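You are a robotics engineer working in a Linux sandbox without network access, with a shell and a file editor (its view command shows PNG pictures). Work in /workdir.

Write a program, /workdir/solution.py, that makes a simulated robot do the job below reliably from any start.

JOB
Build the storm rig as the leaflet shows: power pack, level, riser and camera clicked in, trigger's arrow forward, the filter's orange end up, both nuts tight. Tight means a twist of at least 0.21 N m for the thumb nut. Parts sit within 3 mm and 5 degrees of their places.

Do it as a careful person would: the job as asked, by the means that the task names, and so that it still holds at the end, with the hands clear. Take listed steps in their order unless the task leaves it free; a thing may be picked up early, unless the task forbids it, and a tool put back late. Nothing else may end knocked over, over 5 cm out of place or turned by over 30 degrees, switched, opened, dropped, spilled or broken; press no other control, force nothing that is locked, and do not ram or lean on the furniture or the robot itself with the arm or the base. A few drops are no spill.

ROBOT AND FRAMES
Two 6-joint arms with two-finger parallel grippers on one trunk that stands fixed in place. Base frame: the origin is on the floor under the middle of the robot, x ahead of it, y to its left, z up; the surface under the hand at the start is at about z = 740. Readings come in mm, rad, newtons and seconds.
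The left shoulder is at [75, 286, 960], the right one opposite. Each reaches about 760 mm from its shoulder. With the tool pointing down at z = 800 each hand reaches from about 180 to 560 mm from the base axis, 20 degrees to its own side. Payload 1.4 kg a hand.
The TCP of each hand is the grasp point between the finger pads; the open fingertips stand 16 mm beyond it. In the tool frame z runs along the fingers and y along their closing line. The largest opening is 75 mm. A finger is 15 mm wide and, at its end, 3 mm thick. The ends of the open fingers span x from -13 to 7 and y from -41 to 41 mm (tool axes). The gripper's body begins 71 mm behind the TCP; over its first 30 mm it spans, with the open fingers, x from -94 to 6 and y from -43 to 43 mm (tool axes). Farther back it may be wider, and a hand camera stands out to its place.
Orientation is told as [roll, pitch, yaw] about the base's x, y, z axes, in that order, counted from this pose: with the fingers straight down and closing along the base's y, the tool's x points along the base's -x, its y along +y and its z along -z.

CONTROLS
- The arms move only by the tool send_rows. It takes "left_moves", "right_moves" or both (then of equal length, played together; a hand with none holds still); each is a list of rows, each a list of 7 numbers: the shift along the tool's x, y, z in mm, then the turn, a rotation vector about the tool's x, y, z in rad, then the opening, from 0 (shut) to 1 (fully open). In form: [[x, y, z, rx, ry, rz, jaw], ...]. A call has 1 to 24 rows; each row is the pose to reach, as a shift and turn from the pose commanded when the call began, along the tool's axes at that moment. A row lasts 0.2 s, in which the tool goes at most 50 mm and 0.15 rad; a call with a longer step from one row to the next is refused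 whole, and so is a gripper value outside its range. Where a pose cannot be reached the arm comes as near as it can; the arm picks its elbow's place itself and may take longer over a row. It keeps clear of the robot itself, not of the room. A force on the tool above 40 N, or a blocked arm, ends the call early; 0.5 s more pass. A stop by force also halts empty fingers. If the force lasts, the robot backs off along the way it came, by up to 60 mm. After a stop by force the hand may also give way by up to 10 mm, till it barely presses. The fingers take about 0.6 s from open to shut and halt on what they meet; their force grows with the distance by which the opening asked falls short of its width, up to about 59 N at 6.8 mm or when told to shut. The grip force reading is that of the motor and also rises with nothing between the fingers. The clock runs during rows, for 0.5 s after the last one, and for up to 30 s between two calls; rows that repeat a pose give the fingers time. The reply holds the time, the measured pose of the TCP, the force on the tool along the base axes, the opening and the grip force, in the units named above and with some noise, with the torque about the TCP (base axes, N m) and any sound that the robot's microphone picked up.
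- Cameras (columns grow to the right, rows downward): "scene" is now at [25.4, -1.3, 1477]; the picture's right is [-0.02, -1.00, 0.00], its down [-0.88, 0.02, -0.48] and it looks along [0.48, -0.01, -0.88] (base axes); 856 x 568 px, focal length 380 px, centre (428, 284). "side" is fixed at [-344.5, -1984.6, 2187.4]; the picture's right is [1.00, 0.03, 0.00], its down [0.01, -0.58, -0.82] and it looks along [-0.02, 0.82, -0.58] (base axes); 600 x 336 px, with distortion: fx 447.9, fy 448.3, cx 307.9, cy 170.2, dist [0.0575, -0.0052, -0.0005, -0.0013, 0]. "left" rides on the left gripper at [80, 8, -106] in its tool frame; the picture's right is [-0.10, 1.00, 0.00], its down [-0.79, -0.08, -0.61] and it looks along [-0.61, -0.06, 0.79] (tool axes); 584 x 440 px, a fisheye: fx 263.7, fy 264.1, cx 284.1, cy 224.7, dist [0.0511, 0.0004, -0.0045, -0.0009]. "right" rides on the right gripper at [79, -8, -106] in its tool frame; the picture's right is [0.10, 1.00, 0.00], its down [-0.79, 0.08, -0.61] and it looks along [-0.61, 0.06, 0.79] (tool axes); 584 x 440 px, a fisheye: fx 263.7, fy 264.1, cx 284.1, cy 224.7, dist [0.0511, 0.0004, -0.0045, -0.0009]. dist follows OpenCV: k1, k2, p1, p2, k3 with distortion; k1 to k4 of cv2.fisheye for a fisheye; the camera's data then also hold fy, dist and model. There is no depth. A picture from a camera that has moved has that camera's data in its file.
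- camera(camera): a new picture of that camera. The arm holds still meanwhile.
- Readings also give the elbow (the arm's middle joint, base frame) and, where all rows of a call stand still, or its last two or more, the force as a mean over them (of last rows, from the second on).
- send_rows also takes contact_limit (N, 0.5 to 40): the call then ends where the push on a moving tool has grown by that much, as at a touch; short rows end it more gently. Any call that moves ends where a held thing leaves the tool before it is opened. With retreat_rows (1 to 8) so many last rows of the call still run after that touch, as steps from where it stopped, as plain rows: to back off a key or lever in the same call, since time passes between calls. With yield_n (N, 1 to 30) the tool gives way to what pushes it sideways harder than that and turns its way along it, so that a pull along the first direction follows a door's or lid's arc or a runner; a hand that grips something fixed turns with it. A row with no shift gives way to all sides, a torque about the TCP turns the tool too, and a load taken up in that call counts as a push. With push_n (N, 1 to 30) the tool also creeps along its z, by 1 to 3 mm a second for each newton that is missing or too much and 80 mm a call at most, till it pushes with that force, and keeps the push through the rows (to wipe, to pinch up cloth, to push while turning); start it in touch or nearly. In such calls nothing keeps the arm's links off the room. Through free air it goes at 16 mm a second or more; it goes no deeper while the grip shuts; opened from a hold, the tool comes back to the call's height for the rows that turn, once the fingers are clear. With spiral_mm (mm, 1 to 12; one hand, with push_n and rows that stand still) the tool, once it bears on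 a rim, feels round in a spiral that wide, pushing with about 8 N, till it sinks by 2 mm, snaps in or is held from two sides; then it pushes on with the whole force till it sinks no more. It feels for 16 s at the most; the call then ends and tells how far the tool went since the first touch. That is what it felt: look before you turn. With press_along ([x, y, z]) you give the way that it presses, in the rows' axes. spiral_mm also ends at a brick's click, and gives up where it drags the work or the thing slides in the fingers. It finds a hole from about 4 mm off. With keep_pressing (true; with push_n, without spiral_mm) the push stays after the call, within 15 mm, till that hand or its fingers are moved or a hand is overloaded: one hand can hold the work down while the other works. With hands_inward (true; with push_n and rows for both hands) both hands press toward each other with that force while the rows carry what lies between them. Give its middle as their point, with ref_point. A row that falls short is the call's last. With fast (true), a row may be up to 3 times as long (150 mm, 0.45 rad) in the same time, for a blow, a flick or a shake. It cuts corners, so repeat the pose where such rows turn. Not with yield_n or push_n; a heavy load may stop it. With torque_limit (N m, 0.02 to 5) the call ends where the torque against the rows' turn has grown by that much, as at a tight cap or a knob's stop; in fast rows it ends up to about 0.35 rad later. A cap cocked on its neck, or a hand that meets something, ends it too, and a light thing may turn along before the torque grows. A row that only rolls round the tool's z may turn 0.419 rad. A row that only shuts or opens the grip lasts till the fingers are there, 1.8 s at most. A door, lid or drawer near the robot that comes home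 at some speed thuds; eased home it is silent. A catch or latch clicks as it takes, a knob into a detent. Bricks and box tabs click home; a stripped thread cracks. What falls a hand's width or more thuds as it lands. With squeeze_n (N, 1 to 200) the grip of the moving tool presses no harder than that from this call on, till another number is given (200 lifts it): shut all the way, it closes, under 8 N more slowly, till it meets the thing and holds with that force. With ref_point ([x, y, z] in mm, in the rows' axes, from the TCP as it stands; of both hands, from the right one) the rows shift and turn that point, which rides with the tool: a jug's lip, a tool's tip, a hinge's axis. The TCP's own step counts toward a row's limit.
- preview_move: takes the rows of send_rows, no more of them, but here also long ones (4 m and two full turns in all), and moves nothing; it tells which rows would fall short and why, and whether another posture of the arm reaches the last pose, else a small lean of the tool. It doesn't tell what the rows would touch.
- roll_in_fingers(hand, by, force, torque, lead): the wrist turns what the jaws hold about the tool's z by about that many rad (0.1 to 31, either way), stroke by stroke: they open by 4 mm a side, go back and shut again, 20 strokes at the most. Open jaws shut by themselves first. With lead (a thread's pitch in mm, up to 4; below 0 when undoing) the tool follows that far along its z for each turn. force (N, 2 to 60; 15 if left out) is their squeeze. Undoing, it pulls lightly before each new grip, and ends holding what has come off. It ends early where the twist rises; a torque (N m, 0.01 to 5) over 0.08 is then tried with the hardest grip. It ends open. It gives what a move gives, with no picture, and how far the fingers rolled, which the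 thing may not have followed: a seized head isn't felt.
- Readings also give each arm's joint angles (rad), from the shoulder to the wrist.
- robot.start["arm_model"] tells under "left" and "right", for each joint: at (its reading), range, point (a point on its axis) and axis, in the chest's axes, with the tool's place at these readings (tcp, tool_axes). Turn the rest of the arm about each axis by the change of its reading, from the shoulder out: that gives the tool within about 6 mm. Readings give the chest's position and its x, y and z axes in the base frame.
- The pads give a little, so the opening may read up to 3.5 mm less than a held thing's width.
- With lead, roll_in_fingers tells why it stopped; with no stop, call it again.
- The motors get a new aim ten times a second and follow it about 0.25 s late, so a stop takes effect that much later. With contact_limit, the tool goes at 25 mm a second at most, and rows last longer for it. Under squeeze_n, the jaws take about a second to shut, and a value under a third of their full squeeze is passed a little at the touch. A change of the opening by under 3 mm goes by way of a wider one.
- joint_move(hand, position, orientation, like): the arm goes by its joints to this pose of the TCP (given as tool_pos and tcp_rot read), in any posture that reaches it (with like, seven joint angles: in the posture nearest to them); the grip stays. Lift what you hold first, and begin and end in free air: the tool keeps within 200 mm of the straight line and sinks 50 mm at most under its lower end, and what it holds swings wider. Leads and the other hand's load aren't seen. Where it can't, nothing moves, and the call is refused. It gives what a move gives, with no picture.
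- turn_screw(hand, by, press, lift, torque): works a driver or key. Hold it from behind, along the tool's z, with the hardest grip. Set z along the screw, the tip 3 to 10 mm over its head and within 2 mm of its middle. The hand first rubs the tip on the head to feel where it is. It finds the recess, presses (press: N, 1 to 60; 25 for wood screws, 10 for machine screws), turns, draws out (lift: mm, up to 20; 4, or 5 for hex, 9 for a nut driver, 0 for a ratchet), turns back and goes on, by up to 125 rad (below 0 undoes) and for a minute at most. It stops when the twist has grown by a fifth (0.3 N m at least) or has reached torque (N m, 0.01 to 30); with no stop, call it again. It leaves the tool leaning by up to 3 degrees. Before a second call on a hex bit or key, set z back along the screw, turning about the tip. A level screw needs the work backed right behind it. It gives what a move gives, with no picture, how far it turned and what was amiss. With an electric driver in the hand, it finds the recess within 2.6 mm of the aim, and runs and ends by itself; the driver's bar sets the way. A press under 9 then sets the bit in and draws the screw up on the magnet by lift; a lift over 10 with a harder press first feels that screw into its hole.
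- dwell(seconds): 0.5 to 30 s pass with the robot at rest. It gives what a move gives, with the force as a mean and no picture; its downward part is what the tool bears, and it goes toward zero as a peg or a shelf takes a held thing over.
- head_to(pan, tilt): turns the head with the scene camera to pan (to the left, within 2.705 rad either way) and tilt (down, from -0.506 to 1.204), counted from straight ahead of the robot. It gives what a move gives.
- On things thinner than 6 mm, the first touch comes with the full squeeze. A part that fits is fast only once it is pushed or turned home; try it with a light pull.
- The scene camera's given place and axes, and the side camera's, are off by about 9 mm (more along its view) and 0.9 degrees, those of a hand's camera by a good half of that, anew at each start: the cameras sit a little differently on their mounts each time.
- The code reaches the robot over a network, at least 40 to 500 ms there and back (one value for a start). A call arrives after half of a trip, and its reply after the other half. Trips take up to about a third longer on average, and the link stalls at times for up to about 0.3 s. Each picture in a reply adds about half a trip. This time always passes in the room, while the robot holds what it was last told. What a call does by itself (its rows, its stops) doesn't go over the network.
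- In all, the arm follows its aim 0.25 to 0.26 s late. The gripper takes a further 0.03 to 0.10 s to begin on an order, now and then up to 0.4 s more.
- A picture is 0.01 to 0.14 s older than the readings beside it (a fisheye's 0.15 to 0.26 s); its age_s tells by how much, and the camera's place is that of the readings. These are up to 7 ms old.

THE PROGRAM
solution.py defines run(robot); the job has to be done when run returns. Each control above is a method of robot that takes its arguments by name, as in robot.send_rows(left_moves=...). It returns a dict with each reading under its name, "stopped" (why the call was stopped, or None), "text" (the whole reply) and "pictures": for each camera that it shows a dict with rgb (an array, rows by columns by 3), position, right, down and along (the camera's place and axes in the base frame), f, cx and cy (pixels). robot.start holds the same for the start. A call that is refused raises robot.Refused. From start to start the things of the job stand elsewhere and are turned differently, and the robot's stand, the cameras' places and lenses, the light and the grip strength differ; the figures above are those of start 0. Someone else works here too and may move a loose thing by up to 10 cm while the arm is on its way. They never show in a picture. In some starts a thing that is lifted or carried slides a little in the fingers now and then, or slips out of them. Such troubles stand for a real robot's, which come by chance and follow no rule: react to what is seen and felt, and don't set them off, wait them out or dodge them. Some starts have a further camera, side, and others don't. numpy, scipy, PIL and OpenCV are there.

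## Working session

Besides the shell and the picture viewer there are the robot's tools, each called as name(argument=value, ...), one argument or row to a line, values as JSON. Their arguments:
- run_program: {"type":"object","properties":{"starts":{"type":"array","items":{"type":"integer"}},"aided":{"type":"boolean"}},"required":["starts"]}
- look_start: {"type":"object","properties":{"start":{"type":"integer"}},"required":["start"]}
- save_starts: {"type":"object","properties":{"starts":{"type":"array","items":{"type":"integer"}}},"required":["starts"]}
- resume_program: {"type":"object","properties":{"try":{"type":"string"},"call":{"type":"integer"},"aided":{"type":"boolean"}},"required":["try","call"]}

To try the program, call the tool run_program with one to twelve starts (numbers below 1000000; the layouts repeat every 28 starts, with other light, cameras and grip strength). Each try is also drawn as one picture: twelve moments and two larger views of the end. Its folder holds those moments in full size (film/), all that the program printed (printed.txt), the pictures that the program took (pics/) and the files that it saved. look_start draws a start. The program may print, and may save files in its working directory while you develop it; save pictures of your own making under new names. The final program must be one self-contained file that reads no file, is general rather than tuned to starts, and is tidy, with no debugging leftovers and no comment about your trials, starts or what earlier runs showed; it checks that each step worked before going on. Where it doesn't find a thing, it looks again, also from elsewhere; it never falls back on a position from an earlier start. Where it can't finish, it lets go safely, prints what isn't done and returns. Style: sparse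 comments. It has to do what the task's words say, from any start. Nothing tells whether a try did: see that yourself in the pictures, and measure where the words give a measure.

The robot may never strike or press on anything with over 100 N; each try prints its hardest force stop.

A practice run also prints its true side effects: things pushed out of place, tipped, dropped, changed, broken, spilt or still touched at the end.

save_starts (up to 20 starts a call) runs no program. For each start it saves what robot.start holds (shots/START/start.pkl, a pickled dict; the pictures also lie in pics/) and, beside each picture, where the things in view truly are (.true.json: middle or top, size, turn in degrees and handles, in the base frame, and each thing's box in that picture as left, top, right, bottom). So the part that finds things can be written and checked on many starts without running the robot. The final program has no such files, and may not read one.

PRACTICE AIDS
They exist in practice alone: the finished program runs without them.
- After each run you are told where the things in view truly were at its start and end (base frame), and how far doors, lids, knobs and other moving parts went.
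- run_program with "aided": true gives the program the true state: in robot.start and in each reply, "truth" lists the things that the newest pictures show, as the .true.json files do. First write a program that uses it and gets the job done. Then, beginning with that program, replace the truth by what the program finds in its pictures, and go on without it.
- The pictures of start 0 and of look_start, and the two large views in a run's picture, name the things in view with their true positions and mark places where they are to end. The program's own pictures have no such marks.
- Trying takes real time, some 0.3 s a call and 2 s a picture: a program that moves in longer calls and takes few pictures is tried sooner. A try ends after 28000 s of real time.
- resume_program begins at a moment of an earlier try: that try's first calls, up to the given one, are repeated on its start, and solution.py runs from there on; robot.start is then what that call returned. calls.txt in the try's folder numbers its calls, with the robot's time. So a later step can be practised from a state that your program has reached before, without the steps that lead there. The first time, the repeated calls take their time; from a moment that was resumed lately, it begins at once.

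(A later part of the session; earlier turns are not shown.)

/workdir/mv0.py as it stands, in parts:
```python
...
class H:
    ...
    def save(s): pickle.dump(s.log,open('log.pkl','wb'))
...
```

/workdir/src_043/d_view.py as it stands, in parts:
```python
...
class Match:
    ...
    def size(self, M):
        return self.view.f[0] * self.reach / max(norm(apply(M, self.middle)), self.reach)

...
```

run_program(
  starts=[200,201,202,203,204,205,206,207,208,209,210,211],
)

```text
start 200: the program ran to its end; ended at 1869 s after 787 calls; force stops 0; side effects: none; picture: runs/043_start200/film.png
truly, at the start (base frame, mm): ground plate middle [421.0, -38.0, 760.0], turned -91.0 degrees; lightning trigger middle [536.0, -469.0, 755.0], turned -86.0 degrees; filter holder middle [293.0, -495.0, 781.0], turned 84.0 degrees; square dark filter middle [414.0, -430.0, 782.0], turned -90.0 degrees; tall graduated filter middle [455.0, -430.0, 795.0], turned -90.0 degrees; round weight middle [642.0, 254.0, 748.0], turned 2.0 degrees; round weight middle [598.0, 72.0, 748.0], turned 15.0 degrees; roof post middle [505.0, 370.0, 847.0], turned -90.0 degrees; roof post middle [505.0, 300.0, 847.0], turned -90.0 degrees; rain roof middle [345.0, 228.0, 752.0], turned -162.0 degrees; camera riser middle [365.0, -282.0, 766.0], turned 7.0 degrees; power pack middle [594.0, -152.0, 760.0], turned -178.0 degrees; bubble level middle [265.0, -35.0, 750.0], turned 102.0 degrees; silver camera middle [495.0, -298.0, 788.0], turned -71.0 degrees; thumb nut middle [259.0, 22.0, 747.0], turned -121.0 degrees; thumb nut middle [585.0, -39.0, 747.0], turned -63.0 degrees
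truly, at the end (base frame, mm): ground plate middle [378.0, 0.0, 760.0], turned -76.0 degrees; lightning trigger middle [385.0, 2.0, 901.0], turned -77.0 degrees; filter holder middle [296.0, -19.0, 838.0], turned -77.0 degrees; square dark filter middle [297.0, -19.0, 838.0], turned 103.0 degrees; tall graduated filter middle [288.0, -21.0, 850.0], turned 103.0 degrees; round weight middle [406.0, 102.0, 757.0], turned -3.0 degrees; round weight middle [449.0, -77.0, 757.0], turned 4.0 degrees; roof post middle [381.0, -99.0, 851.0], turned -168.0 degrees; roof post middle [335.0, 90.0, 851.0], turned -168.0 degrees; rain roof middle [358.0, -5.0, 947.0], turned 104.0 degrees; camera riser middle [370.0, -4.0, 775.0], turned -77.0 degrees; power pack middle [434.0, 14.0, 769.0], turned -77.0 degrees; bubble level middle [336.0, -101.0, 759.0], turned 61.0 degrees; silver camera middle [352.0, -6.0, 843.0], turned -77.0 degrees; thumb nut middle [381.0, -99.0, 945.0], turned 180.0 degrees; thumb nut middle [335.0, 90.0, 945.0], turned 140.0 degrees
Setback: the silver camera slipped out of the fingers.
The storm rig is built.

start 201: the program ran to its end; ended at 1563 s after 763 calls; force stops 0; side effects: none; picture: runs/043_start201/film.png
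truly, at the start (base frame, mm): ground plate middle [454.0, -249.0, 760.0], turned -95.0 degrees; lightning trigger middle [308.0, -651.0, 755.0], turned -29.0 degrees; filter holder middle [272.0, -530.0, 781.0], turned 121.0 degrees; square dark filter middle [414.0, -630.0, 782.0], turned -90.0 degrees; tall graduated filter middle [455.0, -630.0, 795.0], turned -90.0 degrees; round weight middle [608.0, 113.0, 748.0], turned -40.0 degrees; round weight middle [624.0, -55.0, 748.0], turned -35.0 degrees; roof post middle [505.0, 170.0, 847.0], turned -90.0 degrees; roof post middle [505.0, 100.0, 847.0], turned -90.0 degrees; rain roof middle [353.0, 130.0, 752.0], turned 62.0 degrees; camera riser middle [378.0, -461.0, 766.0], turned -130.0 degrees; power pack middle [277.0, -224.0, 760.0], turned 174.0 degrees; bubble level middle [246.0, -676.0, 750.0], turned -88.0 degrees; silver camera middle [516.0, -485.0, 788.0], turned 61.0 degrees; thumb nut middle [249.0, -162.0, 747.0], turned -153.0 degrees; thumb nut middle [302.0, -348.0, 747.0], turned 136.0 degrees
truly, at the end (base frame, mm): ground plate middle [411.0, -175.0, 760.0], turned -90.0 degrees; lightning trigger middle [418.0, -176.0, 901.0], turned -90.0 degrees; filter holder middle [327.0, -175.0, 838.0], turned -90.0 degrees; square dark filter middle [328.0, -175.0, 838.0], turned 90.0 degrees; tall graduated filter middle [319.0, -175.0, 850.0], turned 90.0 degrees; round weight middle [463.0, -83.0, 757.0], turned 13.0 degrees; round weight middle [463.0, -267.0, 757.0], turned -169.0 degrees; roof post middle [391.0, -78.0, 851.0], turned 178.0 degrees; roof post middle [391.0, -272.0, 851.0], turned -91.0 degrees; rain roof middle [391.0, -176.0, 947.0], turned 90.0 degrees; camera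 riser middle [403.0, -177.0, 775.0], turned -89.0 degrees; power pack middle [469.0, -175.0, 769.0], turned -90.0 degrees; bubble level middle [347.0, -263.0, 759.0], turned -97.0 degrees; silver camera middle [385.0, -175.0, 843.0], turned -90.0 degrees; thumb nut middle [391.0, -78.0, 945.0], turned 49.0 degrees; thumb nut middle [391.0, -272.0, 945.0], turned 63.0 degrees
Setback: the right hand met something on its way.
The storm rig is built.

start 202: the program ran to its end; ended at 1753 s after 808 calls; force stops 0; side effects: none; picture: runs/043_start202/film.png
truly, at the start (base frame, mm): ground plate middle [518.0, -23.0, 760.0], turned -115.0 degrees; lightning trigger middle [330.0, -255.0, 755.0], turned 34.0 degrees; filter holder middle [552.0, -481.0, 781.0], turned 0.0 degrees; square dark filter middle [464.0, -380.0, 782.0], turned -90.0 degrees; tall graduated filter middle [505.0, -380.0, 795.0], turned -90.0 degrees; round weight middle [669.0, 264.0, 748.0], turned 43.0 degrees; round weight middle [674.0, 426.0, 748.0], turned 68.0 degrees; roof post middle [555.0, 420.0, 847.0], turned -90.0 degrees; roof post middle [555.0, 350.0, 847.0], turned -90.0 degrees; rain roof middle [413.0, 362.0, 752.0], turned -72.0 degrees; camera riser middle [324.0, -351.0, 766.0], turned -84.0 degrees; power pack middle [593.0, -345.0, 760.0], turned 106.0 degrees; bubble level middle [332.0, -119.0, 750.0], turned 54.0 degrees; silver camera middle [460.0, -259.0, 788.0], turned 9.0 degrees; thumb nut middle [324.0, -174.0, 747.0], turned -109.0 degrees; thumb nut middle [350.0, -11.0, 747.0], turned 38.0 degrees
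truly, at the end (base frame, mm): ground plate middle [367.0, 72.0, 760.0], turned -106.0 degrees; lightning trigger middle [374.0, 70.0, 901.0], turned -107.0 degrees; filter holder middle [287.0, 96.0, 838.0], turned -106.0 degrees; square dark filter middle [288.0, 96.0, 838.0], turned 74.0 degrees; tall graduated filter middle [280.0, 98.0, 850.0], turned 74.0 degrees; round weight middle [443.0, 145.0, 757.0], turned 80.0 degrees; round weight middle [392.0, -31.0, 757.0], turned 44.0 degrees; roof post middle [376.0, 171.0, 851.0], turned -108.0 degrees; roof post middle [321.0, -16.0, 851.0], turned -108.0 degrees; rain roof middle [348.0, 77.0, 947.0], turned -106.0 degrees; camera riser middle [359.0, 72.0, 775.0], turned -106.0 degrees; power pack middle [423.0, 55.0, 769.0], turned -106.0 degrees; bubble level middle [281.0, 5.0, 759.0], turned 135.0 degrees; silver camera middle [342.0, 79.0, 843.0], turned -106.0 degrees; thumb nut middle [321.0, -16.0, 945.0], turned 31.0 degrees; thumb nut middle [376.0, 171.0, 945.0], turned 66.0 degrees
The storm rig is built.

start 203: the program ran to its end; ended at 2063 s after 912 calls; force stops 0; side effects: none; picture: runs/043_start203/film.png
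truly, at the start (base frame, mm): ground plate middle [456.0, -106.0, 760.0], turned -90.0 degrees; lightning trigger middle [423.0, -471.0, 755.0], turned 146.0 degrees; filter holder middle [352.0, -522.0, 781.0], turned 89.0 degrees; square dark filter middle [514.0, -480.0, 782.0], turned -90.0 degrees; tall graduated filter middle [555.0, -480.0, 795.0], turned -90.0 degrees; round weight middle [619.0, 13.0, 748.0], turned -158.0 degrees; round weight middle [521.0, 352.0, 748.0], turned -175.0 degrees; roof post middle [605.0, 320.0, 847.0], turned -90.0 degrees; roof post middle [605.0, 250.0, 847.0], turned -90.0 degrees; rain roof middle [441.0, 174.0, 752.0], turned 103.0 degrees; camera riser middle [418.0, -309.0, 766.0], turned -50.0 degrees; power pack middle [668.0, -203.0, 760.0], turned 51.0 degrees; bubble level middle [504.0, -283.0, 750.0], turned 36.0 degrees; silver camera middle [645.0, -434.0, 788.0], turned 105.0 degrees; thumb nut middle [625.0, -123.0, 747.0], turned 12.0 degrees; thumb nut middle [313.0, -213.0, 747.0], turned 112.0 degrees
truly, at the end (base frame, mm): ground plate middle [381.0, -140.0, 760.0], turned -97.0 degrees; lightning trigger middle [388.0, -142.0, 901.0], turned -98.0 degrees; filter holder middle [297.0, -130.0, 838.0], turned -97.0 degrees; square dark filter middle [299.0, -130.0, 838.0], turned 83.0 degrees; tall graduated filter middle [290.0, -129.0, 850.0], turned 83.0 degrees; round weight middle [421.0, -238.0, 757.0], turned 103.0 degrees; round weight middle [442.0, -55.0, 757.0], turned 142.0 degrees; roof post middle [372.0, -41.0, 851.0], turned 171.0 degrees; roof post middle [349.0, -235.0, 851.0], turned 172.0 degrees; rain roof middle [360.0, -138.0, 947.0], turned 84.0 degrees; camera riser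 middle [372.0, -141.0, 775.0], turned -97.0 degrees; power pack middle [438.0, -147.0, 769.0], turned -96.0 degrees; bubble level middle [307.0, -220.0, 759.0], turned -8.0 degrees; silver camera middle [355.0, -137.0, 843.0], turned -97.0 degrees; thumb nut middle [372.0, -41.0, 945.0], turned -110.0 degrees; thumb nut middle [349.0, -235.0, 945.0], turned -71.0 degrees
Setback: the left arm fell short of its way.
The storm rig is built.

start 204: the program ran to its end; ended at 1687 s after 806 calls; force stops 0; side effects: none; picture: runs/043_start204/film.png
truly, at the start (base frame, mm): ground plate middle [355.0, -50.0, 760.0], turned -90.0 degrees; lightning trigger middle [503.0, -526.0, 755.0], turned -151.0 degrees; filter holder middle [301.0, -458.0, 781.0], turned -92.0 degrees; square dark filter middle [364.0, -430.0, 782.0], turned -90.0 degrees; tall graduated filter middle [405.0, -430.0, 795.0], turned -90.0 degrees; round weight middle [546.0, 243.0, 748.0], turned -28.0 degrees; round weight middle [360.0, 150.0, 748.0], turned 81.0 degrees; roof post middle [455.0, 370.0, 847.0], turned -90.0 degrees; roof post middle [455.0, 300.0, 847.0], turned -90.0 degrees; rain roof middle [279.0, 349.0, 752.0], turned -87.0 degrees; camera riser middle [258.0, -271.0, 766.0], turned -44.0 degrees; power pack middle [518.0, -301.0, 760.0], turned 100.0 degrees; bubble level middle [195.0, -58.0, 750.0], turned 150.0 degrees; silver camera middle [400.0, -279.0, 788.0], turned 26.0 degrees; thumb nut middle [217.0, 51.0, 747.0], turned 173.0 degrees; thumb nut middle [481.0, 42.0, 747.0], turned 0.0 degrees
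truly, at the end (base frame, mm): ground plate middle [355.0, -50.0, 760.0], turned -90.0 degrees; lightning trigger middle [362.0, -50.0, 901.0], turned -90.0 degrees; filter holder middle [271.0, -50.0, 838.0], turned -90.0 degrees; square dark filter middle [272.0, -50.0, 838.0], turned 90.0 degrees; tall graduated filter middle [263.0, -50.0, 850.0], turned 90.0 degrees; round weight middle [407.0, 42.0, 757.0], turned -124.0 degrees; round weight middle [407.0, -142.0, 757.0], turned 5.0 degrees; roof post middle [335.0, -147.0, 851.0], turned 178.0 degrees; roof post middle [335.0, 47.0, 851.0], turned -92.0 degrees; rain roof middle [334.0, -51.0, 947.0], turned 90.0 degrees; camera riser middle [347.0, -52.0, 775.0], turned -90.0 degrees; power pack middle [413.0, -50.0, 769.0], turned -90.0 degrees; bubble level middle [291.0, -138.0, 759.0], turned -152.0 degrees; silver camera middle [329.0, -50.0, 843.0], turned -90.0 degrees; thumb nut middle [335.0, 47.0, 945.0], turned -177.0 degrees; thumb nut middle [335.0, -147.0, 945.0], turned -30.0 degrees
Setback: no bubble level is in sight.
Setback: no bubble level is in sight.
Setback: the thumb nut does not stand as expected.
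The storm rig is built.

start 205: the program ran to its end; ended at 1935 s after 871 calls; force stops 0; side effects: none; picture: runs/043_start205/film.png
truly, at the start (base frame, mm): ground plate middle [394.0, -48.0, 760.0], turned -87.0 degrees; lightning trigger middle [290.0, -456.0, 755.0], turned 101.0 degrees; filter holder middle [395.0, -249.0, 781.0], turned -62.0 degrees; square dark filter middle [414.0, -430.0, 782.0], turned -90.0 degrees; tall graduated filter middle [455.0, -430.0, 795.0], turned -90.0 degrees; round weight middle [550.0, 181.0, 748.0], turned -66.0 degrees; round weight middle [576.0, 73.0, 748.0], turned 86.0 degrees; roof post middle [505.0, 370.0, 847.0], turned -90.0 degrees; roof post middle [505.0, 300.0, 847.0], turned -90.0 degrees; rain roof middle [344.0, 285.0, 752.0], turned -71.0 degrees; camera riser middle [305.0, -271.0, 766.0], turned -102.0 degrees; power pack middle [563.0, -9.0, 760.0], turned 36.0 degrees; bubble level middle [244.0, -90.0, 750.0], turned 90.0 degrees; silver camera middle [510.0, -285.0, 788.0], turned 103.0 degrees; thumb nut middle [585.0, -89.0, 747.0], turned 78.0 degrees; thumb nut middle [235.0, -14.0, 747.0], turned 97.0 degrees
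truly, at the end (base frame, mm): ground plate middle [352.0, -25.0, 760.0], turned -87.0 degrees; lightning trigger middle [357.0, -22.0, 906.0], turned 92.0 degrees; filter holder middle [269.0, -29.0, 838.0], turned -88.0 degrees; square dark filter middle [270.0, -28.0, 838.0], turned 92.0 degrees; tall graduated filter middle [261.0, -29.0, 850.0], turned 92.0 degrees; round weight middle [400.0, 69.0, 757.0], turned -100.0 degrees; round weight middle [408.0, -114.0, 757.0], turned 106.0 degrees; roof post middle [328.0, 71.0, 851.0], turned -180.0 degrees; roof post middle [337.0, -123.0, 851.0], turned -179.0 degrees; rain roof middle [332.0, -26.0, 947.0], turned -87.0 degrees; camera riser middle [344.0, -27.0, 775.0], turned -87.0 degrees; power pack middle [410.0, -22.0, 769.0], turned -87.0 degrees; bubble level middle [292.0, -116.0, 759.0], turned 165.0 degrees; silver camera middle [326.0, -26.0, 843.0], turned -88.0 degrees; thumb nut middle [328.0, 71.0, 945.0], turned 115.0 degrees; thumb nut middle [337.0, -123.0, 945.0], turned -92.0 degrees
Setback: the lightning trigger slipped out of the fingers.
Setback: the lightning trigger slipped out of the fingers.
Setback: the lightning trigger does not stand as expected.
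Setback: the lightning trigger does not stand as expected.
Setback: the roof post slipped out of the fingers.
The storm rig is built.

start 206: the program ran to its end; ended at 1428 s after 548 calls; force stops 0; side effects: none; picture: runs/043_start206/film.png
truly, at the start (base frame, mm): ground plate middle [450.0, -172.0, 760.0], turned -90.0 degrees; lightning trigger middle [637.0, -494.0, 755.0], turned -112.0 degrees; filter holder middle [591.0, -399.0, 781.0], turned -132.0 degrees; square dark filter middle [464.0, -530.0, 782.0], turned -90.0 degrees; tall graduated filter middle [505.0, -530.0, 795.0], turned -90.0 degrees; round weight middle [614.0, -18.0, 748.0], turned -15.0 degrees; round weight middle [626.0, -125.0, 748.0], turned 110.0 degrees; roof post middle [555.0, 270.0, 847.0], turned -90.0 degrees; roof post middle [555.0, 200.0, 847.0], turned -90.0 degrees; rain roof middle [416.0, 103.0, 752.0], turned -88.0 degrees; camera riser middle [318.0, -539.0, 766.0], turned 9.0 degrees; power pack middle [599.0, -220.0, 760.0], turned -104.0 degrees; bubble level middle [258.0, -9.0, 750.0], turned 87.0 degrees; silver camera middle [372.0, -394.0, 788.0], turned 128.0 degrees; thumb nut middle [311.0, -212.0, 747.0], turned -13.0 degrees; thumb nut middle [283.0, -145.0, 747.0], turned -145.0 degrees
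truly, at the end (base frame, mm): ground plate middle [337.0, -161.0, 760.0], turned -90.0 degrees; lightning trigger middle [346.0, -162.0, 901.0], turned -90.0 degrees; filter holder middle [254.0, -161.0, 838.0], turned -90.0 degrees; square dark filter middle [255.0, -161.0, 838.0], turned 90.0 degrees; tall graduated filter middle [282.0, -293.0, 761.0], turned 60.0 degrees; round weight middle [389.0, -254.0, 757.0], turned -20.0 degrees; round weight middle [389.0, -69.0, 757.0], turned 117.0 degrees; roof post middle [555.0, 270.0, 847.0], turned -90.0 degrees; roof post middle [555.0, 200.0, 847.0], turned -90.0 degrees; rain roof middle [416.0, 103.0, 752.0], turned -88.0 degrees; camera riser middle [329.0, -163.0, 775.0], turned -90.0 degrees; power pack middle [395.0, -161.0, 769.0], turned -90.0 degrees; bubble level middle [273.0, -249.0, 759.0], turned 4.0 degrees; silver camera middle [311.0, -161.0, 843.0], turned -90.0 degrees; thumb nut middle [431.0, -481.0, 747.0], turned -70.0 degrees; thumb nut middle [425.0, 345.0, 747.0], turned 179.0 degrees
Setback: the thumb nut slipped out of the fingers.
Setback: the lightning trigger does not stand as expected.
Setback: the tall graduated filter slipped out of the fingers.
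Setback: no tall graduated filter is in sight.
Setback: there is no way to bring a tall graduated filter to its place.
Setback: no tall graduated filter is in sight.
Setback: no tall graduated filter is in sight.
Setback: no tall graduated filter is in sight.
Setback: no tall graduated filter is in sight.
Setback: no tall graduated filter is in sight.
Setback: no tall graduated filter is in sight.
Setback: no tall graduated filter is in sight.
Setback: no tall graduated filter is in sight.
Setback: no tall graduated filter is in sight.
Stopped: too many setbacks.
Not done: tall graduated filter, roof post, roof post, rain roof, thumb nut, thumb nut.

start 207: the program ran to its end; ended at 1642 s after 786 calls; force stops 0; side effects: none; picture: runs/043_start207/film.png
truly, at the start (base frame, mm): ground plate middle [421.0, -90.0, 760.0], turned -87.0 degrees; lightning trigger middle [276.0, -405.0, 755.0], turned 147.0 degrees; filter holder middle [322.0, -495.0, 781.0], turned -55.0 degrees; square dark filter middle [414.0, -480.0, 782.0], turned -90.0 degrees; tall graduated filter middle [455.0, -480.0, 795.0], turned -90.0 degrees; round weight middle [621.0, 128.0, 748.0], turned -52.0 degrees; round weight middle [474.0, 126.0, 748.0], turned 139.0 degrees; roof post middle [505.0, 320.0, 847.0], turned -90.0 degrees; roof post middle [505.0, 250.0, 847.0], turned -90.0 degrees; rain roof middle [357.0, 314.0, 752.0], turned 104.0 degrees; camera riser middle [270.0, -299.0, 766.0], turned 57.0 degrees; power pack middle [574.0, -88.0, 760.0], turned 175.0 degrees; bubble level middle [627.0, -244.0, 750.0], turned -145.0 degrees; silver camera middle [408.0, -327.0, 788.0], turned 42.0 degrees; thumb nut middle [273.0, 28.0, 747.0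], turned -113.0 degrees; thumb nut middle [268.0, -133.0, 747.0], turned 70.0 degrees
truly, at the end (base frame, mm): ground plate middle [364.0, -31.0, 760.0], turned -75.0 degrees; lightning trigger middle [372.0, -29.0, 901.0], turned -75.0 degrees; filter holder middle [284.0, -53.0, 838.0], turned -75.0 degrees; square dark filter middle [285.0, -52.0, 838.0], turned 105.0 degrees; tall graduated filter middle [276.0, -55.0, 850.0], turned 105.0 degrees; round weight middle [438.0, -106.0, 757.0], turned -44.0 degrees; round weight middle [390.0, 72.0, 757.0], turned 71.0 degrees; roof post middle [370.0, -130.0, 851.0], turned -166.0 degrees; roof post middle [320.0, 58.0, 851.0], turned -167.0 degrees; rain roof middle [345.0, -36.0, 947.0], turned 106.0 degrees; camera riser middle [357.0, -35.0, 775.0], turned -75.0 degrees; power pack middle [420.0, -15.0, 769.0], turned -75.0 degrees; bubble level middle [326.0, -132.0, 759.0], turned -176.0 degrees; silver camera middle [339.0, -37.0, 843.0], turned -75.0 degrees; thumb nut middle [370.0, -130.0, 945.0], turned 55.0 degrees; thumb nut middle [320.0, 58.0, 945.0], turned 12.0 degrees
The storm rig is built.

start 208: the program ran to its end; ended at 1736 s after 765 calls; force stops 0; side effects: none; picture: runs/043_start208/film.png
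truly, at the start (base frame, mm): ground plate middle [417.0, -122.0, 760.0], turned -85.0 degrees; lightning trigger middle [625.0, -403.0, 755.0], turned 44.0 degrees; filter holder middle [264.0, -500.0, 781.0], turned 108.0 degrees; square dark filter middle [414.0, -530.0, 782.0], turned -90.0 degrees; tall graduated filter middle [455.0, -530.0, 795.0], turned -90.0 degrees; round weight middle [579.0, 44.0, 748.0], turned -25.0 degrees; round weight middle [628.0, 241.0, 748.0], turned -12.0 degrees; roof post middle [505.0, 270.0, 847.0], turned -90.0 degrees; roof post middle [505.0, 200.0, 847.0], turned -90.0 degrees; rain roof middle [338.0, 182.0, 752.0], turned -111.0 degrees; camera riser middle [308.0, -364.0, 766.0], turned 115.0 degrees; power pack middle [605.0, -158.0, 760.0], turned 100.0 degrees; bubble level middle [228.0, -302.0, 750.0], turned 53.0 degrees; silver camera middle [460.0, -356.0, 788.0], turned 129.0 degrees; thumb nut middle [243.0, -57.0, 747.0], turned -138.0 degrees; thumb nut middle [255.0, -181.0, 747.0], turned -135.0 degrees
truly, at the end (base frame, mm): ground plate middle [305.0, -95.0, 760.0], turned -89.0 degrees; lightning trigger middle [313.0, -96.0, 901.0], turned -89.0 degrees; filter holder middle [221.0, -97.0, 838.0], turned -89.0 degrees; square dark filter middle [222.0, -97.0, 838.0], turned 91.0 degrees; tall graduated filter middle [214.0, -96.0, 850.0], turned 91.0 degrees; round weight middle [355.0, -2.0, 757.0], turned -1.0 degrees; roof post middle [287.0, -193.0, 851.0], turned -180.0 degrees; roof post middle [284.0, 2.0, 851.0], turned 179.0 degrees; rain roof middle [285.0, -96.0, 947.0], turned -89.0 degrees; camera riser middle [297.0, -97.0, 775.0], turned -89.0 degrees; power pack middle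 [363.0, -94.0, 769.0], turned -89.0 degrees; bubble level middle [243.0, -184.0, 759.0], turned -13.0 degrees; silver camera middle [279.0, -96.0, 843.0], turned -89.0 degrees; thumb nut middle [288.0, -193.0, 945.0], turned 82.0 degrees; thumb nut middle [284.0, 2.0, 945.0], turned 82.0 degrees
The storm rig is built.

start 209: the program ran to its end; ended at 1537 s after 773 calls; force stops 0; side effects: none; picture: runs/043_start209/film.png
truly, at the start (base frame, mm): ground plate middle [451.0, -112.0, 760.0], turned -91.0 degrees; lightning trigger middle [365.0, -369.0, 755.0], turned -58.0 degrees; filter holder middle [389.0, -455.0, 781.0], turned -139.0 degrees; square dark filter middle [464.0, -480.0, 782.0], turned -90.0 degrees; tall graduated filter middle [505.0, -480.0, 795.0], turned -90.0 degrees; round weight middle [407.0, 414.0, 748.0], turned 121.0 degrees; round weight middle [624.0, -47.0, 748.0], turned -72.0 degrees; roof post middle [555.0, 320.0, 847.0], turned -90.0 degrees; roof post middle [555.0, 250.0, 847.0], turned -90.0 degrees; rain roof middle [377.0, 155.0, 752.0], turned -10.0 degrees; camera riser middle [307.0, -270.0, 766.0], turned -114.0 degrees; power pack middle [625.0, -363.0, 760.0], turned -27.0 degrees; bubble level middle [348.0, -531.0, 750.0], turned -22.0 degrees; silver camera middle [482.0, -331.0, 788.0], turned -102.0 degrees; thumb nut middle [325.0, -95.0, 747.0], turned 170.0 degrees; thumb nut middle [281.0, -394.0, 747.0], turned -18.0 degrees
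truly, at the end (base frame, mm): ground plate middle [340.0, -43.0, 760.0], turned -91.0 degrees; lightning trigger middle [347.0, -43.0, 901.0], turned -91.0 degrees; filter holder middle [256.0, -41.0, 838.0], turned -91.0 degrees; square dark filter middle [257.0, -41.0, 838.0], turned 89.0 degrees; tall graduated filter middle [248.0, -42.0, 850.0], turned 89.0 degrees; round weight middle [393.0, 49.0, 757.0], turned -160.0 degrees; round weight middle [391.0, -135.0, 757.0], turned -67.0 degrees; roof post middle [321.0, 55.0, 851.0], turned 177.0 degrees; roof post middle [319.0, -140.0, 851.0], turned 178.0 degrees; rain roof middle [320.0, -43.0, 947.0], turned -91.0 degrees; camera riser middle [332.0, -44.0, 775.0], turned -91.0 degrees; power pack middle [398.0, -43.0, 769.0], turned -90.0 degrees; bubble level middle [275.0, -130.0, 759.0], turned -173.0 degrees; silver camera middle [314.0, -42.0, 843.0], turned -91.0 degrees; thumb nut middle [322.0, 55.0, 945.0], turned 5.0 degrees; thumb nut middle [319.0, -140.0, 945.0], turned -131.0 degrees
The storm rig is built.

start 210: the program ran to its end; ended at 1707 s after 795 calls; force stops 1, the hardest at 48 N; side effects: none; picture: runs/043_start210/film.png
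truly, at the start (base frame, mm): ground plate middle [456.0, -131.0, 760.0], turned -93.0 degrees; lightning trigger middle [302.0, -371.0, 755.0], turned 46.0 degrees; filter holder middle [423.0, -609.0, 781.0], turned -17.0 degrees; square dark filter middle [464.0, -530.0, 782.0], turned -90.0 degrees; tall graduated filter middle [505.0, -530.0, 795.0], turned -90.0 degrees; round weight middle [673.0, 289.0, 748.0], turned 141.0 degrees; round weight middle [727.0, 177.0, 748.0], turned -172.0 degrees; roof post middle [555.0, 270.0, 847.0], turned -90.0 degrees; roof post middle [555.0, 200.0, 847.0], turned -90.0 degrees; rain roof middle [388.0, 281.0, 752.0], turned 10.0 degrees; camera riser middle [362.0, -503.0, 766.0], turned -120.0 degrees; power pack middle [618.0, -87.0, 760.0], turned 63.0 degrees; bubble level middle [288.0, -250.0, 750.0], turned -106.0 degrees; silver camera middle [452.0, -387.0, 788.0], turned 177.0 degrees; thumb nut middle [404.0, 134.0, 747.0], turned -25.0 degrees; thumb nut middle [287.0, -193.0, 747.0], turned -179.0 degrees
truly, at the end (base frame, mm): ground plate middle [386.0, -29.0, 760.0], turned -93.0 degrees; lightning trigger middle [393.0, -29.0, 901.0], turned -93.0 degrees; filter holder middle [302.0, -23.0, 838.0], turned -93.0 degrees; square dark filter middle [303.0, -23.0, 838.0], turned 87.0 degrees; tall graduated filter middle [294.0, -22.0, 850.0], turned 87.0 degrees; round weight middle [432.0, -123.0, 757.0], turned 164.0 degrees; roof post middle [360.0, -124.0, 851.0], turned 176.0 degrees; roof post middle [371.0, 69.0, 851.0], turned 175.0 degrees; rain roof middle [365.0, -27.0, 947.0], turned -93.0 degrees; camera riser middle [378.0, -30.0, 775.0], turned -93.0 degrees; power pack middle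 [444.0, -32.0, 769.0], turned -93.0 degrees; bubble level middle [317.0, -113.0, 759.0], turned -1.0 degrees; silver camera middle [360.0, -27.0, 843.0], turned -93.0 degrees; thumb nut middle [371.0, 69.0, 945.0], turned 105.0 degrees; thumb nut middle [360.0, -124.0, 945.0], turned 122.0 degrees
Setback: the camera riser does not stand as expected.
The storm rig is built.

start 211: the program ran to its end; ended at 2055 s after 977 calls; force stops 0; side effects: none; picture: runs/043_start211/film.png
truly, at the start (base frame, mm): ground plate middle [455.0, -100.0, 760.0], turned -90.0 degrees; lightning trigger middle [308.0, -349.0, 755.0], turned -61.0 degrees; filter holder middle [569.0, -434.0, 781.0], turned -40.0 degrees; square dark filter middle [464.0, -480.0, 782.0], turned -90.0 degrees; tall graduated filter middle [505.0, -480.0, 795.0], turned -90.0 degrees; round weight middle [561.0, 422.0, 748.0], turned 33.0 degrees; round weight middle [630.0, -148.0, 748.0], turned 116.0 degrees; roof post middle [555.0, 320.0, 847.0], turned -90.0 degrees; roof post middle [555.0, 250.0, 847.0], turned -90.0 degrees; rain roof middle [420.0, 197.0, 752.0], turned 106.0 degrees; camera riser middle [390.0, -528.0, 766.0], turned -146.0 degrees; power pack middle [627.0, 43.0, 760.0], turned -164.0 degrees; bubble level middle [308.0, -112.0, 750.0], turned 72.0 degrees; silver camera middle [419.0, -355.0, 788.0], turned 96.0 degrees; thumb nut middle [305.0, -270.0, 747.0], turned 97.0 degrees; thumb nut middle [307.0, 11.0, 747.0], turned -53.0 degrees
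truly, at the end (base frame, mm): ground plate middle [358.0, -101.0, 760.0], turned -91.0 degrees; lightning trigger middle [365.0, -100.0, 901.0], turned -90.0 degrees; filter holder middle [274.0, -101.0, 838.0], turned -90.0 degrees; square dark filter middle [275.0, -101.0, 838.0], turned 90.0 degrees; tall graduated filter middle [266.0, -101.0, 850.0], turned 90.0 degrees; round weight middle [408.0, -194.0, 757.0], turned -13.0 degrees; round weight middle [411.0, -9.0, 757.0], turned 66.0 degrees; roof post middle [336.0, -198.0, 851.0], turned 178.0 degrees; roof post middle [339.0, -4.0, 851.0], turned 177.0 degrees; rain roof middle [338.0, -100.0, 947.0], turned 90.0 degrees; camera riser middle [350.0, -103.0, 775.0], turned -90.0 degrees; power pack middle [416.0, -102.0, 769.0], turned -90.0 degrees; bubble level middle [292.0, -188.0, 759.0], turned 14.0 degrees; silver camera middle [332.0, -101.0, 843.0], turned -90.0 degrees; thumb nut middle [336.0, -198.0, 945.0], turned 7.0 degrees; thumb nut middle [339.0, -4.0, 945.0], turned 123.0 degrees
Setback: the ground plate slipped out of the fingers.
Setback: the ground plate does not stand as expected.
Setback: the round weight slipped out of the fingers.
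Setback: the thumb nut slipped out of the fingers.
The storm rig is built.
```

```bash
cd /workdir; ls runs/043_start205/pics | wc -l; ls runs/043_start205/pics | grep png | tr '\n' ' ' | cut -c1-3000; echo; head -5 runs/043_start205/calls.txt; cat runs/043_start205/printed.txt; cat runs/043_start205/pics/$(ls runs/043_start205/pics | grep json | sed -n 30p)
```

```text
408
000_left.png 000_right.png 000_scene.png 000_side.png 004_scene.png 008_left.png 011_left.png 013_left.png 016_left.png 019_left.png 026_right.png 029_right.png 031_right.png 034_right.png 037_right.png 039_right.png 040_scene.png 043_right.png 046_right.png 061_right.png 065_right.png 068_right.png 076_right.png 082_right.png 086_right.png 089_right.png 097_right.png 100_right.png 103_right.png 107_right.png 111_right.png 113_right.png 117_right.png 126_right.png 131_right.png 135_right.png 137_right.png 146_right.png 150_right.png 154_right.png 157_right.png 160_right.png 164_right.png 168_right.png 174_left.png 176_left.png 184_left.png 187_left.png 189_left.png 191_left.png 195_left.png 197_left.png 200_left.png 210_left.png 213_left.png 218_left.png 223_left.png 226_left.png 232_right.png 234_right.png 239_right.png 242_right.png 245_right.png 248_right.png 251_right.png 254_right.png 258_right.png 265_right.png 269_right.png 273_right.png 277_right.png 280_right.png 282_right.png 286_right.png 293_right.png 298_right.png 302_right.png 304_right.png 311_scene.png 312_scene.png 314_right.png 317_right.png 319_right.png 321_right.png 324_right.png 330_right.png 335_right.png 338_right.png 340_right.png 347_scene.png 348_scene.png 350_right.png 353_right.png 355_right.png 358_right.png 360_right.png 367_right.png 373_right.png 376_right.png 378_right.png 383_scene.png 385_right.png 387_scene.png 390_right.png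 392_right.png 399_right.png 403_right.png 406_right.png 416_right.png 419_right.png 422_right.png 424_right.png 430_right.png 433_right.png 435_right.png 442_right.png 445_right.png 448_right.png 450_right.png 457_right.png 460_right.png 463_right.png 466_right.png 469_right.png 474_left.png 478_right.png 480_right.png 489_right.png 493_right.png 497_right.png 502_right.png 505_right.png 509_left.png 511_left.png 518_scene.png 519_scene.png 521_left.png 523_left.png 526_left.png 528_left.png 530_left.png 537_left.png 542_left.png 545_left.png 552_left.png 555_left.png 557_left.png 559_left.png 565_left.png 569_right.png 573_left.png 576_left.png 582_left.png 585_left.png 587_left.png 589_left.png 595_left.png 598_right.png 603_left.png 605_left.png 608_left.png 611_left.png 615_right.png 617_right.png 623_right.png 626_right.png 628_right.png 630_right.png 633_right.png 638_right.png 641_right.png 652_right.png 663_right.png 675_right.png 687_right.png 700_right.png 711_right.png 722_right.png 734_right.png 745_right.png 763_right.png 766_right.png 768_right.png 777_right.png 782_right.png 787_left.png 789_left.png 794_left.png 797_left.png 799_left.png 802_left.png 805_left.png 810_left.png 816_left.png 827_left.png 838_left.png 851_left.png 862_left.png 872_left.png 882_left.png 894_left.png 905_left.png 916_left.png 931_left.png 

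1 5.0 s send_rows
2 9.6 s send_rows
3 9.7 s camera
4 23.1 s send_rows
5 25.9 s send_rows
Setback: the lightning trigger slipped out of the fingers.
Setback: the lightning trigger slipped out of the fingers.
Setback: the lightning trigger does not stand as expected.
Setback: the lightning trigger does not stand as expected.
Setback: the roof post slipped out of the fingers.
The storm rig is built.
{"position": [272.7, -175.4, 884.1], "right": [-0.9777, 0.209, 0.0216], "down": [0.1883, 0.826, 0.5313], "along": [0.0932, 0.5235, -0.8469], "f": 263.7, "cx": 284.1, "cy": 224.7, "fy": 264.1, "dist": [0.0511, 0.0004, -0.0045, -0.0009], "model": "fisheye", "age_s": 0.192}
```

View /workdir/runs/043_start206/film.png

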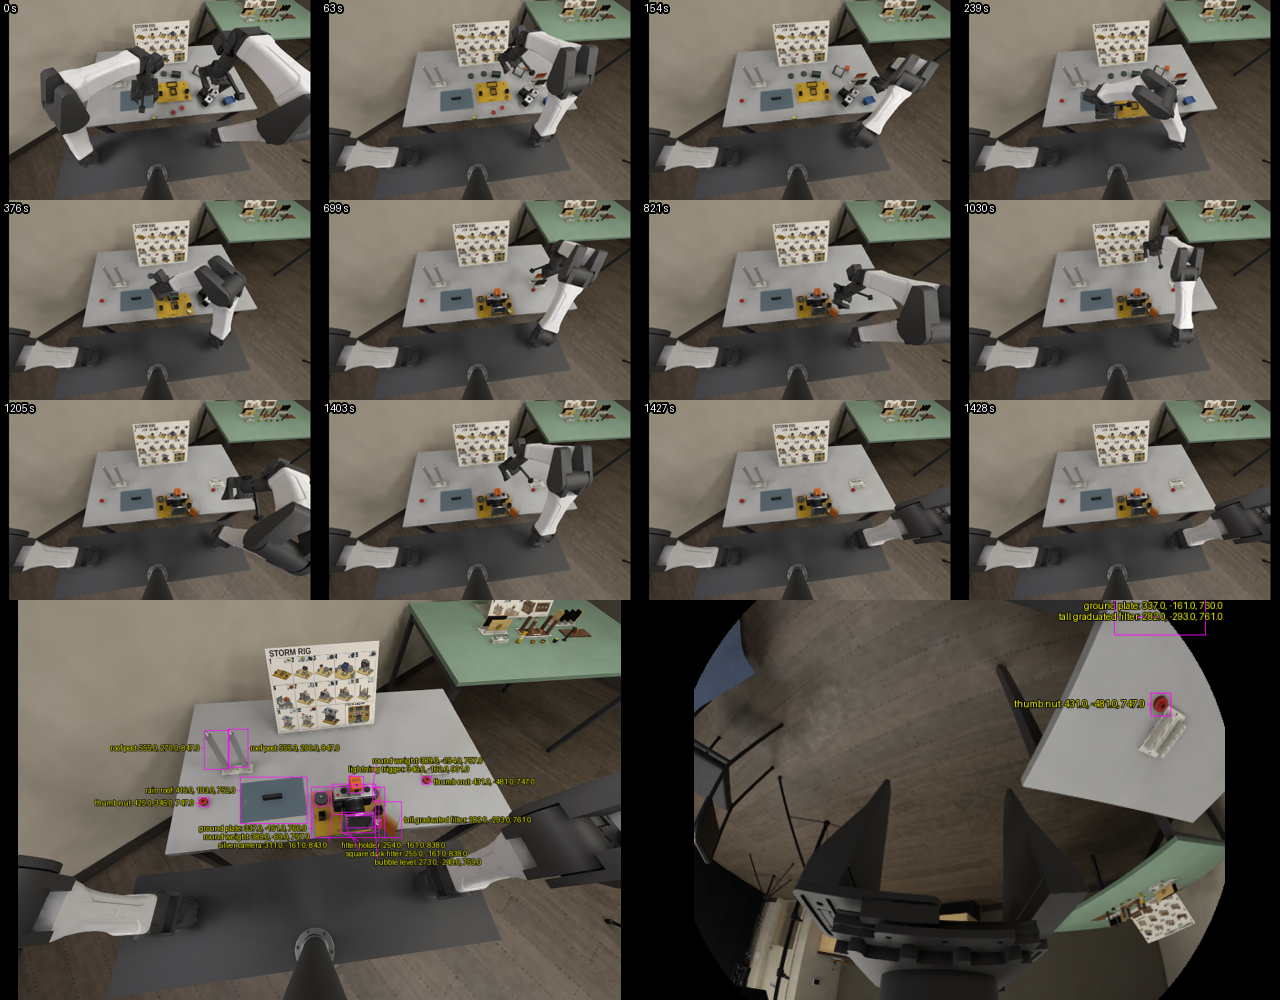

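```bash
cd /workdir && cat > tmp/pp.py <<'EOF'
import sys,glob
from PIL import Image,ImageDraw
run=sys.argv[1]; out=sys.argv[2]; cols=int(sys.argv[3]); w=int(sys.argv[4]); ims=[]
for a in sys.argv[5:]:
    lo,hi=map(int,a.split('-')) if '-' in a else (int(a),int(a))
    for f in sorted(glob.glob(f'runs/{run}/pics/*.png')):
        n=int(f.split('/')[-1].split('_')[0])
        if lo<=n<=hi:
            im=Image.open(f).convert('RGB'); im=im.resize((w,int(w*440/584)),Image.LANCZOS); ImageDraw.Draw(im).text((3,3),f.split('/')[-1][:-4],fill=(255,0,0)); ims.append(im)
h=ims[0].size[1]; S=Image.new('RGB',(w*cols,h*(-(-len(ims)//cols))))
for i,im in enumerate(ims): S.paste(im,(i%cols*w,i//cols*h))
S.save(out)
EOF
python tmp/pp.py 043_start205 tmp/m.png 5 400 293-424; ls runs/043_start206/pics | grep png | tail -125 | tr '\n' ' '
```

```text
247_right.png 255_right.png 258_right.png 261_right.png 264_right.png 267_right.png 269_right.png 271_right.png 279_right.png 282_right.png 286_right.png 290_right.png 294_right.png 297_right.png 301_scene.png 303_right.png 305_right.png 313_right.png 320_right.png 322_right.png 324_right.png 331_right.png 334_right.png 336_right.png 344_right.png 347_right.png 349_right.png 353_right.png 360_right.png 364_right.png 367_right.png 372_right.png 375_right.png 378_right.png 381_right.png 391_right.png 393_right.png 395_right.png 399_right.png 402_right.png 406_right.png 408_right.png 411_right.png 420_scene.png 421_scene.png 423_right.png 425_right.png 427_right.png 430_right.png 432_right.png 434_right.png 436_right.png 438_right.png 440_right.png 444_right.png 446_right.png 448_right.png 451_right.png 453_right.png 455_right.png 457_right.png 460_right.png 462_scene.png 463_scene.png 465_right.png 468_right.png 470_right.png 472_right.png 475_right.png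 478_right.png 480_right.png 483_right.png 485_right.png 487_right.png 489_right.png 491_right.png 493_scene.png 494_scene.png 496_right.png 498_right.png 501_right.png 503_right.png 505_right.png 507_right.png 509_right.png 511_right.png 514_right.png 516_right.png 518_right.png 520_right.png 525_left.png 531_right.png 533_right.png 535_right.png 537_right.png 540_right.png 542_right.png 544_right.png 547_scene.png 548_scene.png 551_right.png 553_right.png 555_right.png 557_right.png 559_right.png 564_left.png 570_right.png 572_right.png 574_right.png 576_right.png 578_right.png 580_right.png 582_right.png 584_right.png 586_right.png 589_right.png 591_right.png 593_right.png 595_scene.png 596_scene.png 597_scene.png 598_scene.png 599_scene.png 600_scene.png 601_scene.png 
```

View /workdir/tmp/m.png

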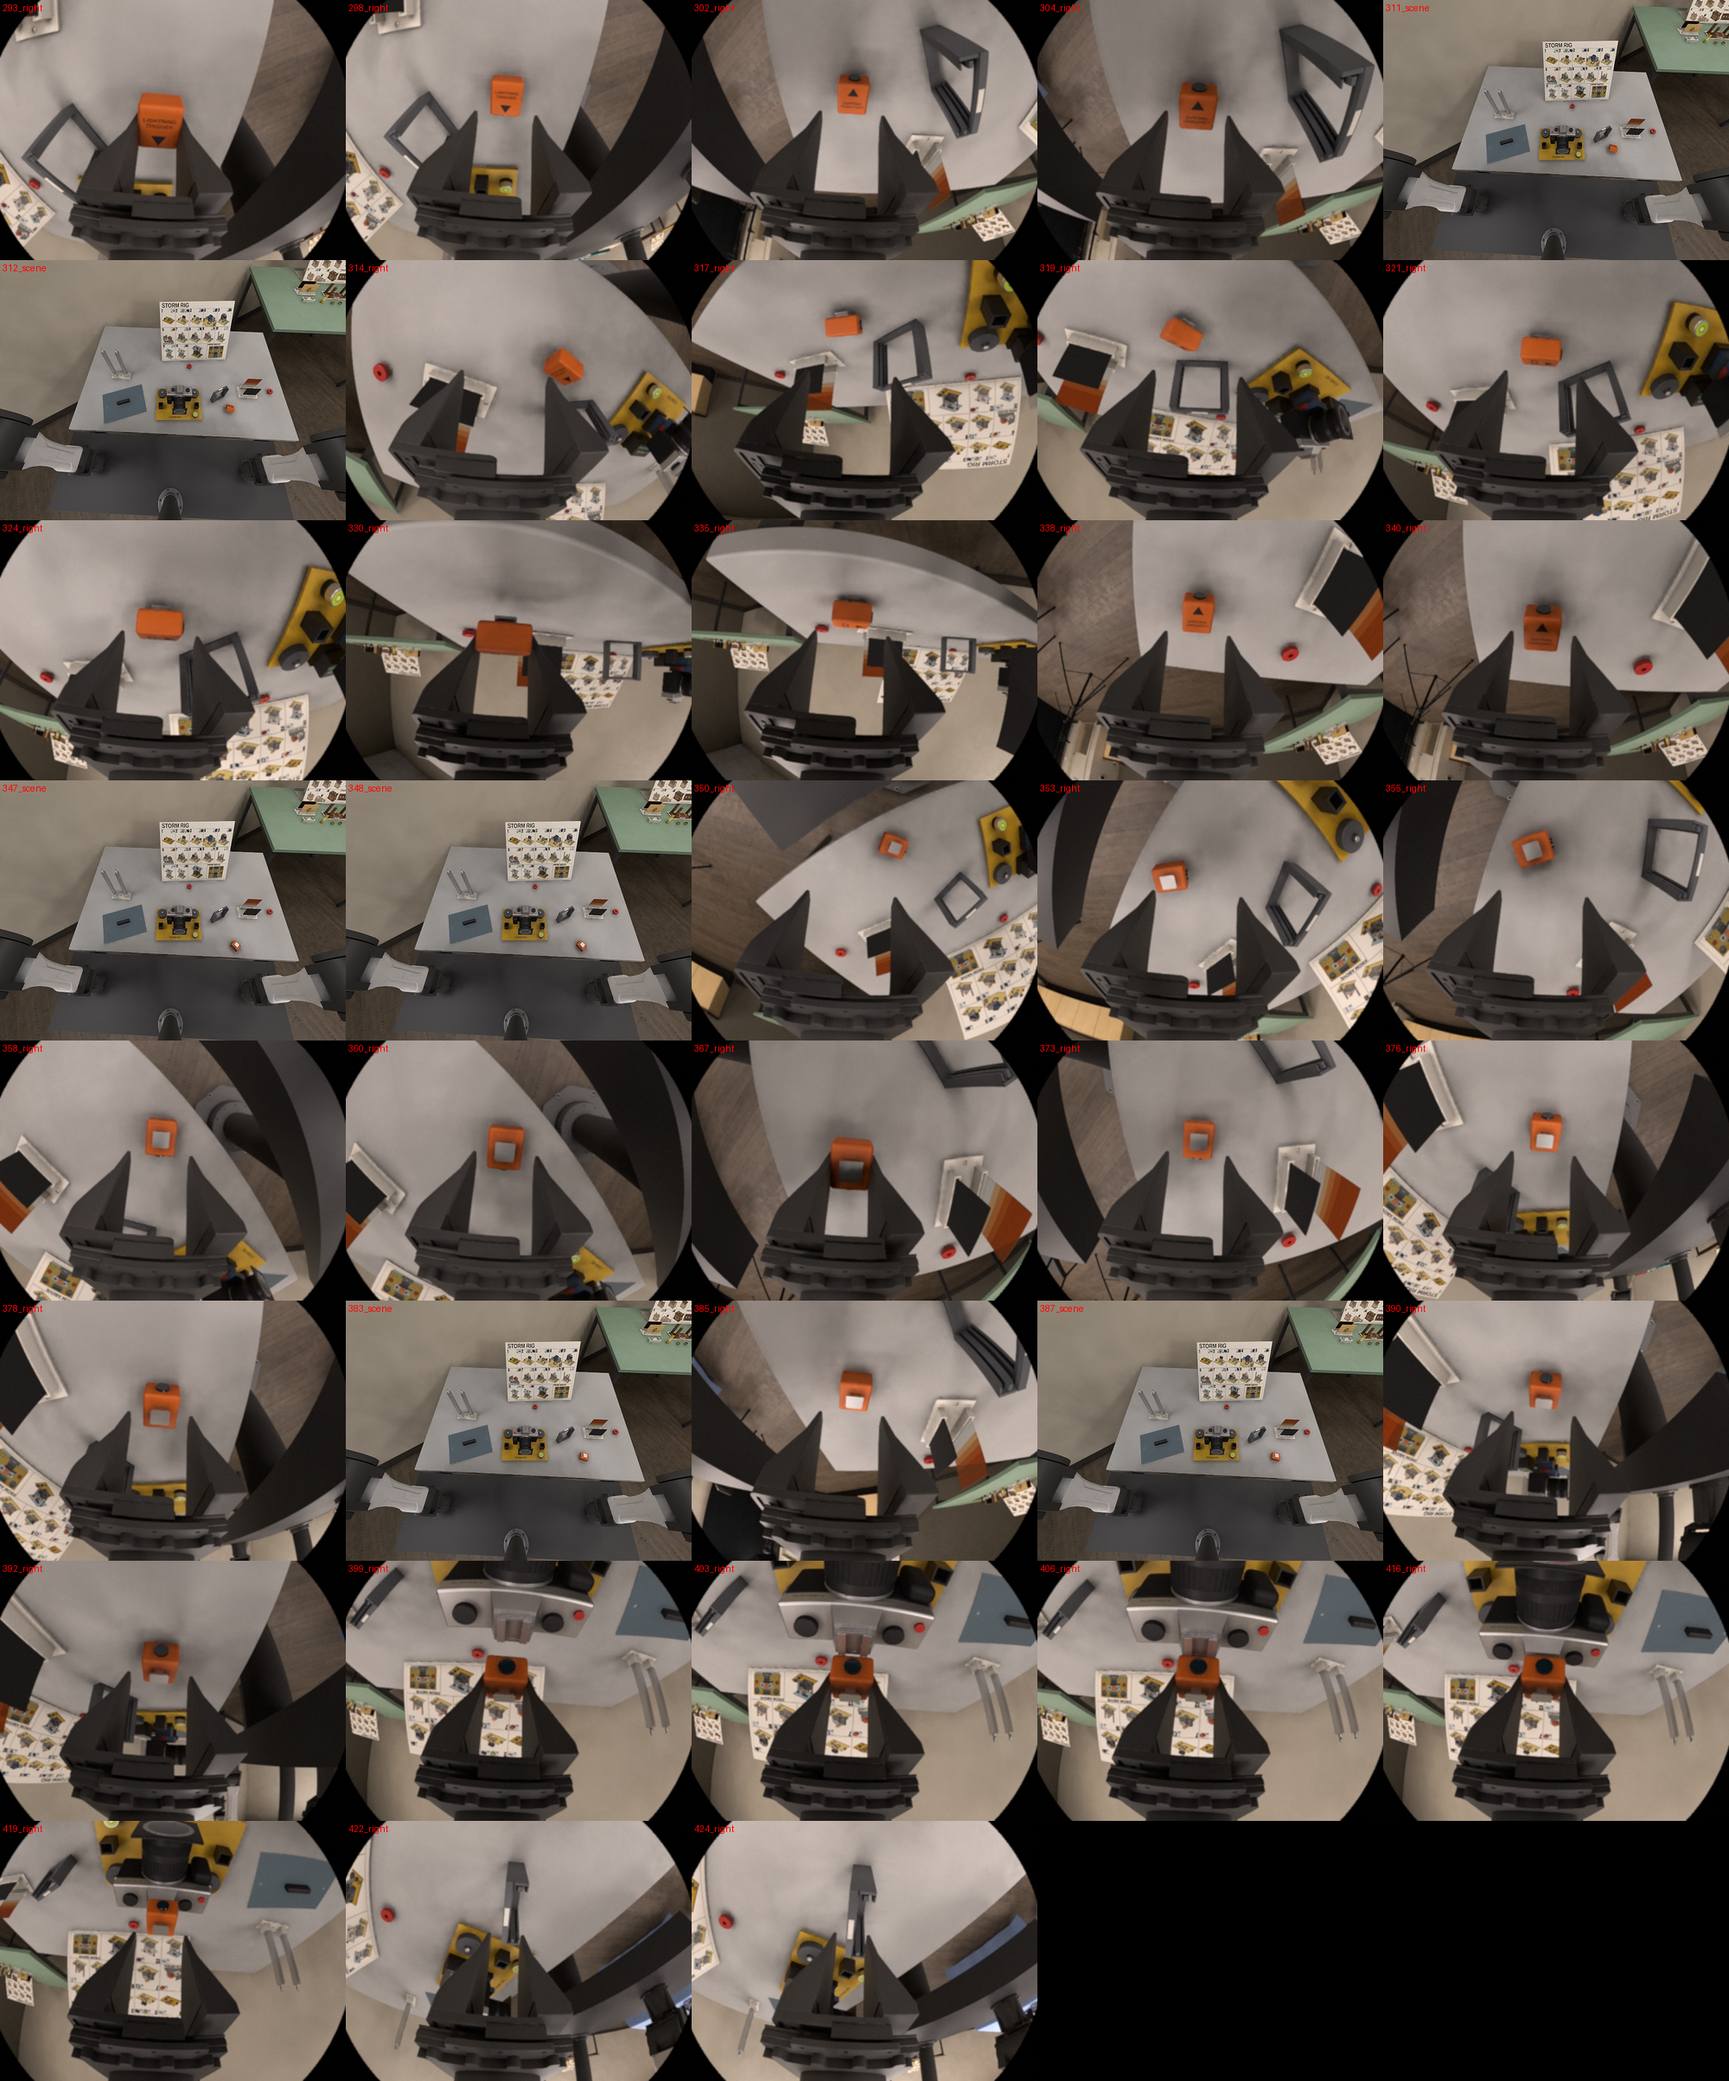

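```bash
cd /workdir && python tmp/pp.py 043_start206 tmp/m.png 4 480 411 420 423-427 430-436 451-460 465-470
```

```text
(no output)
```

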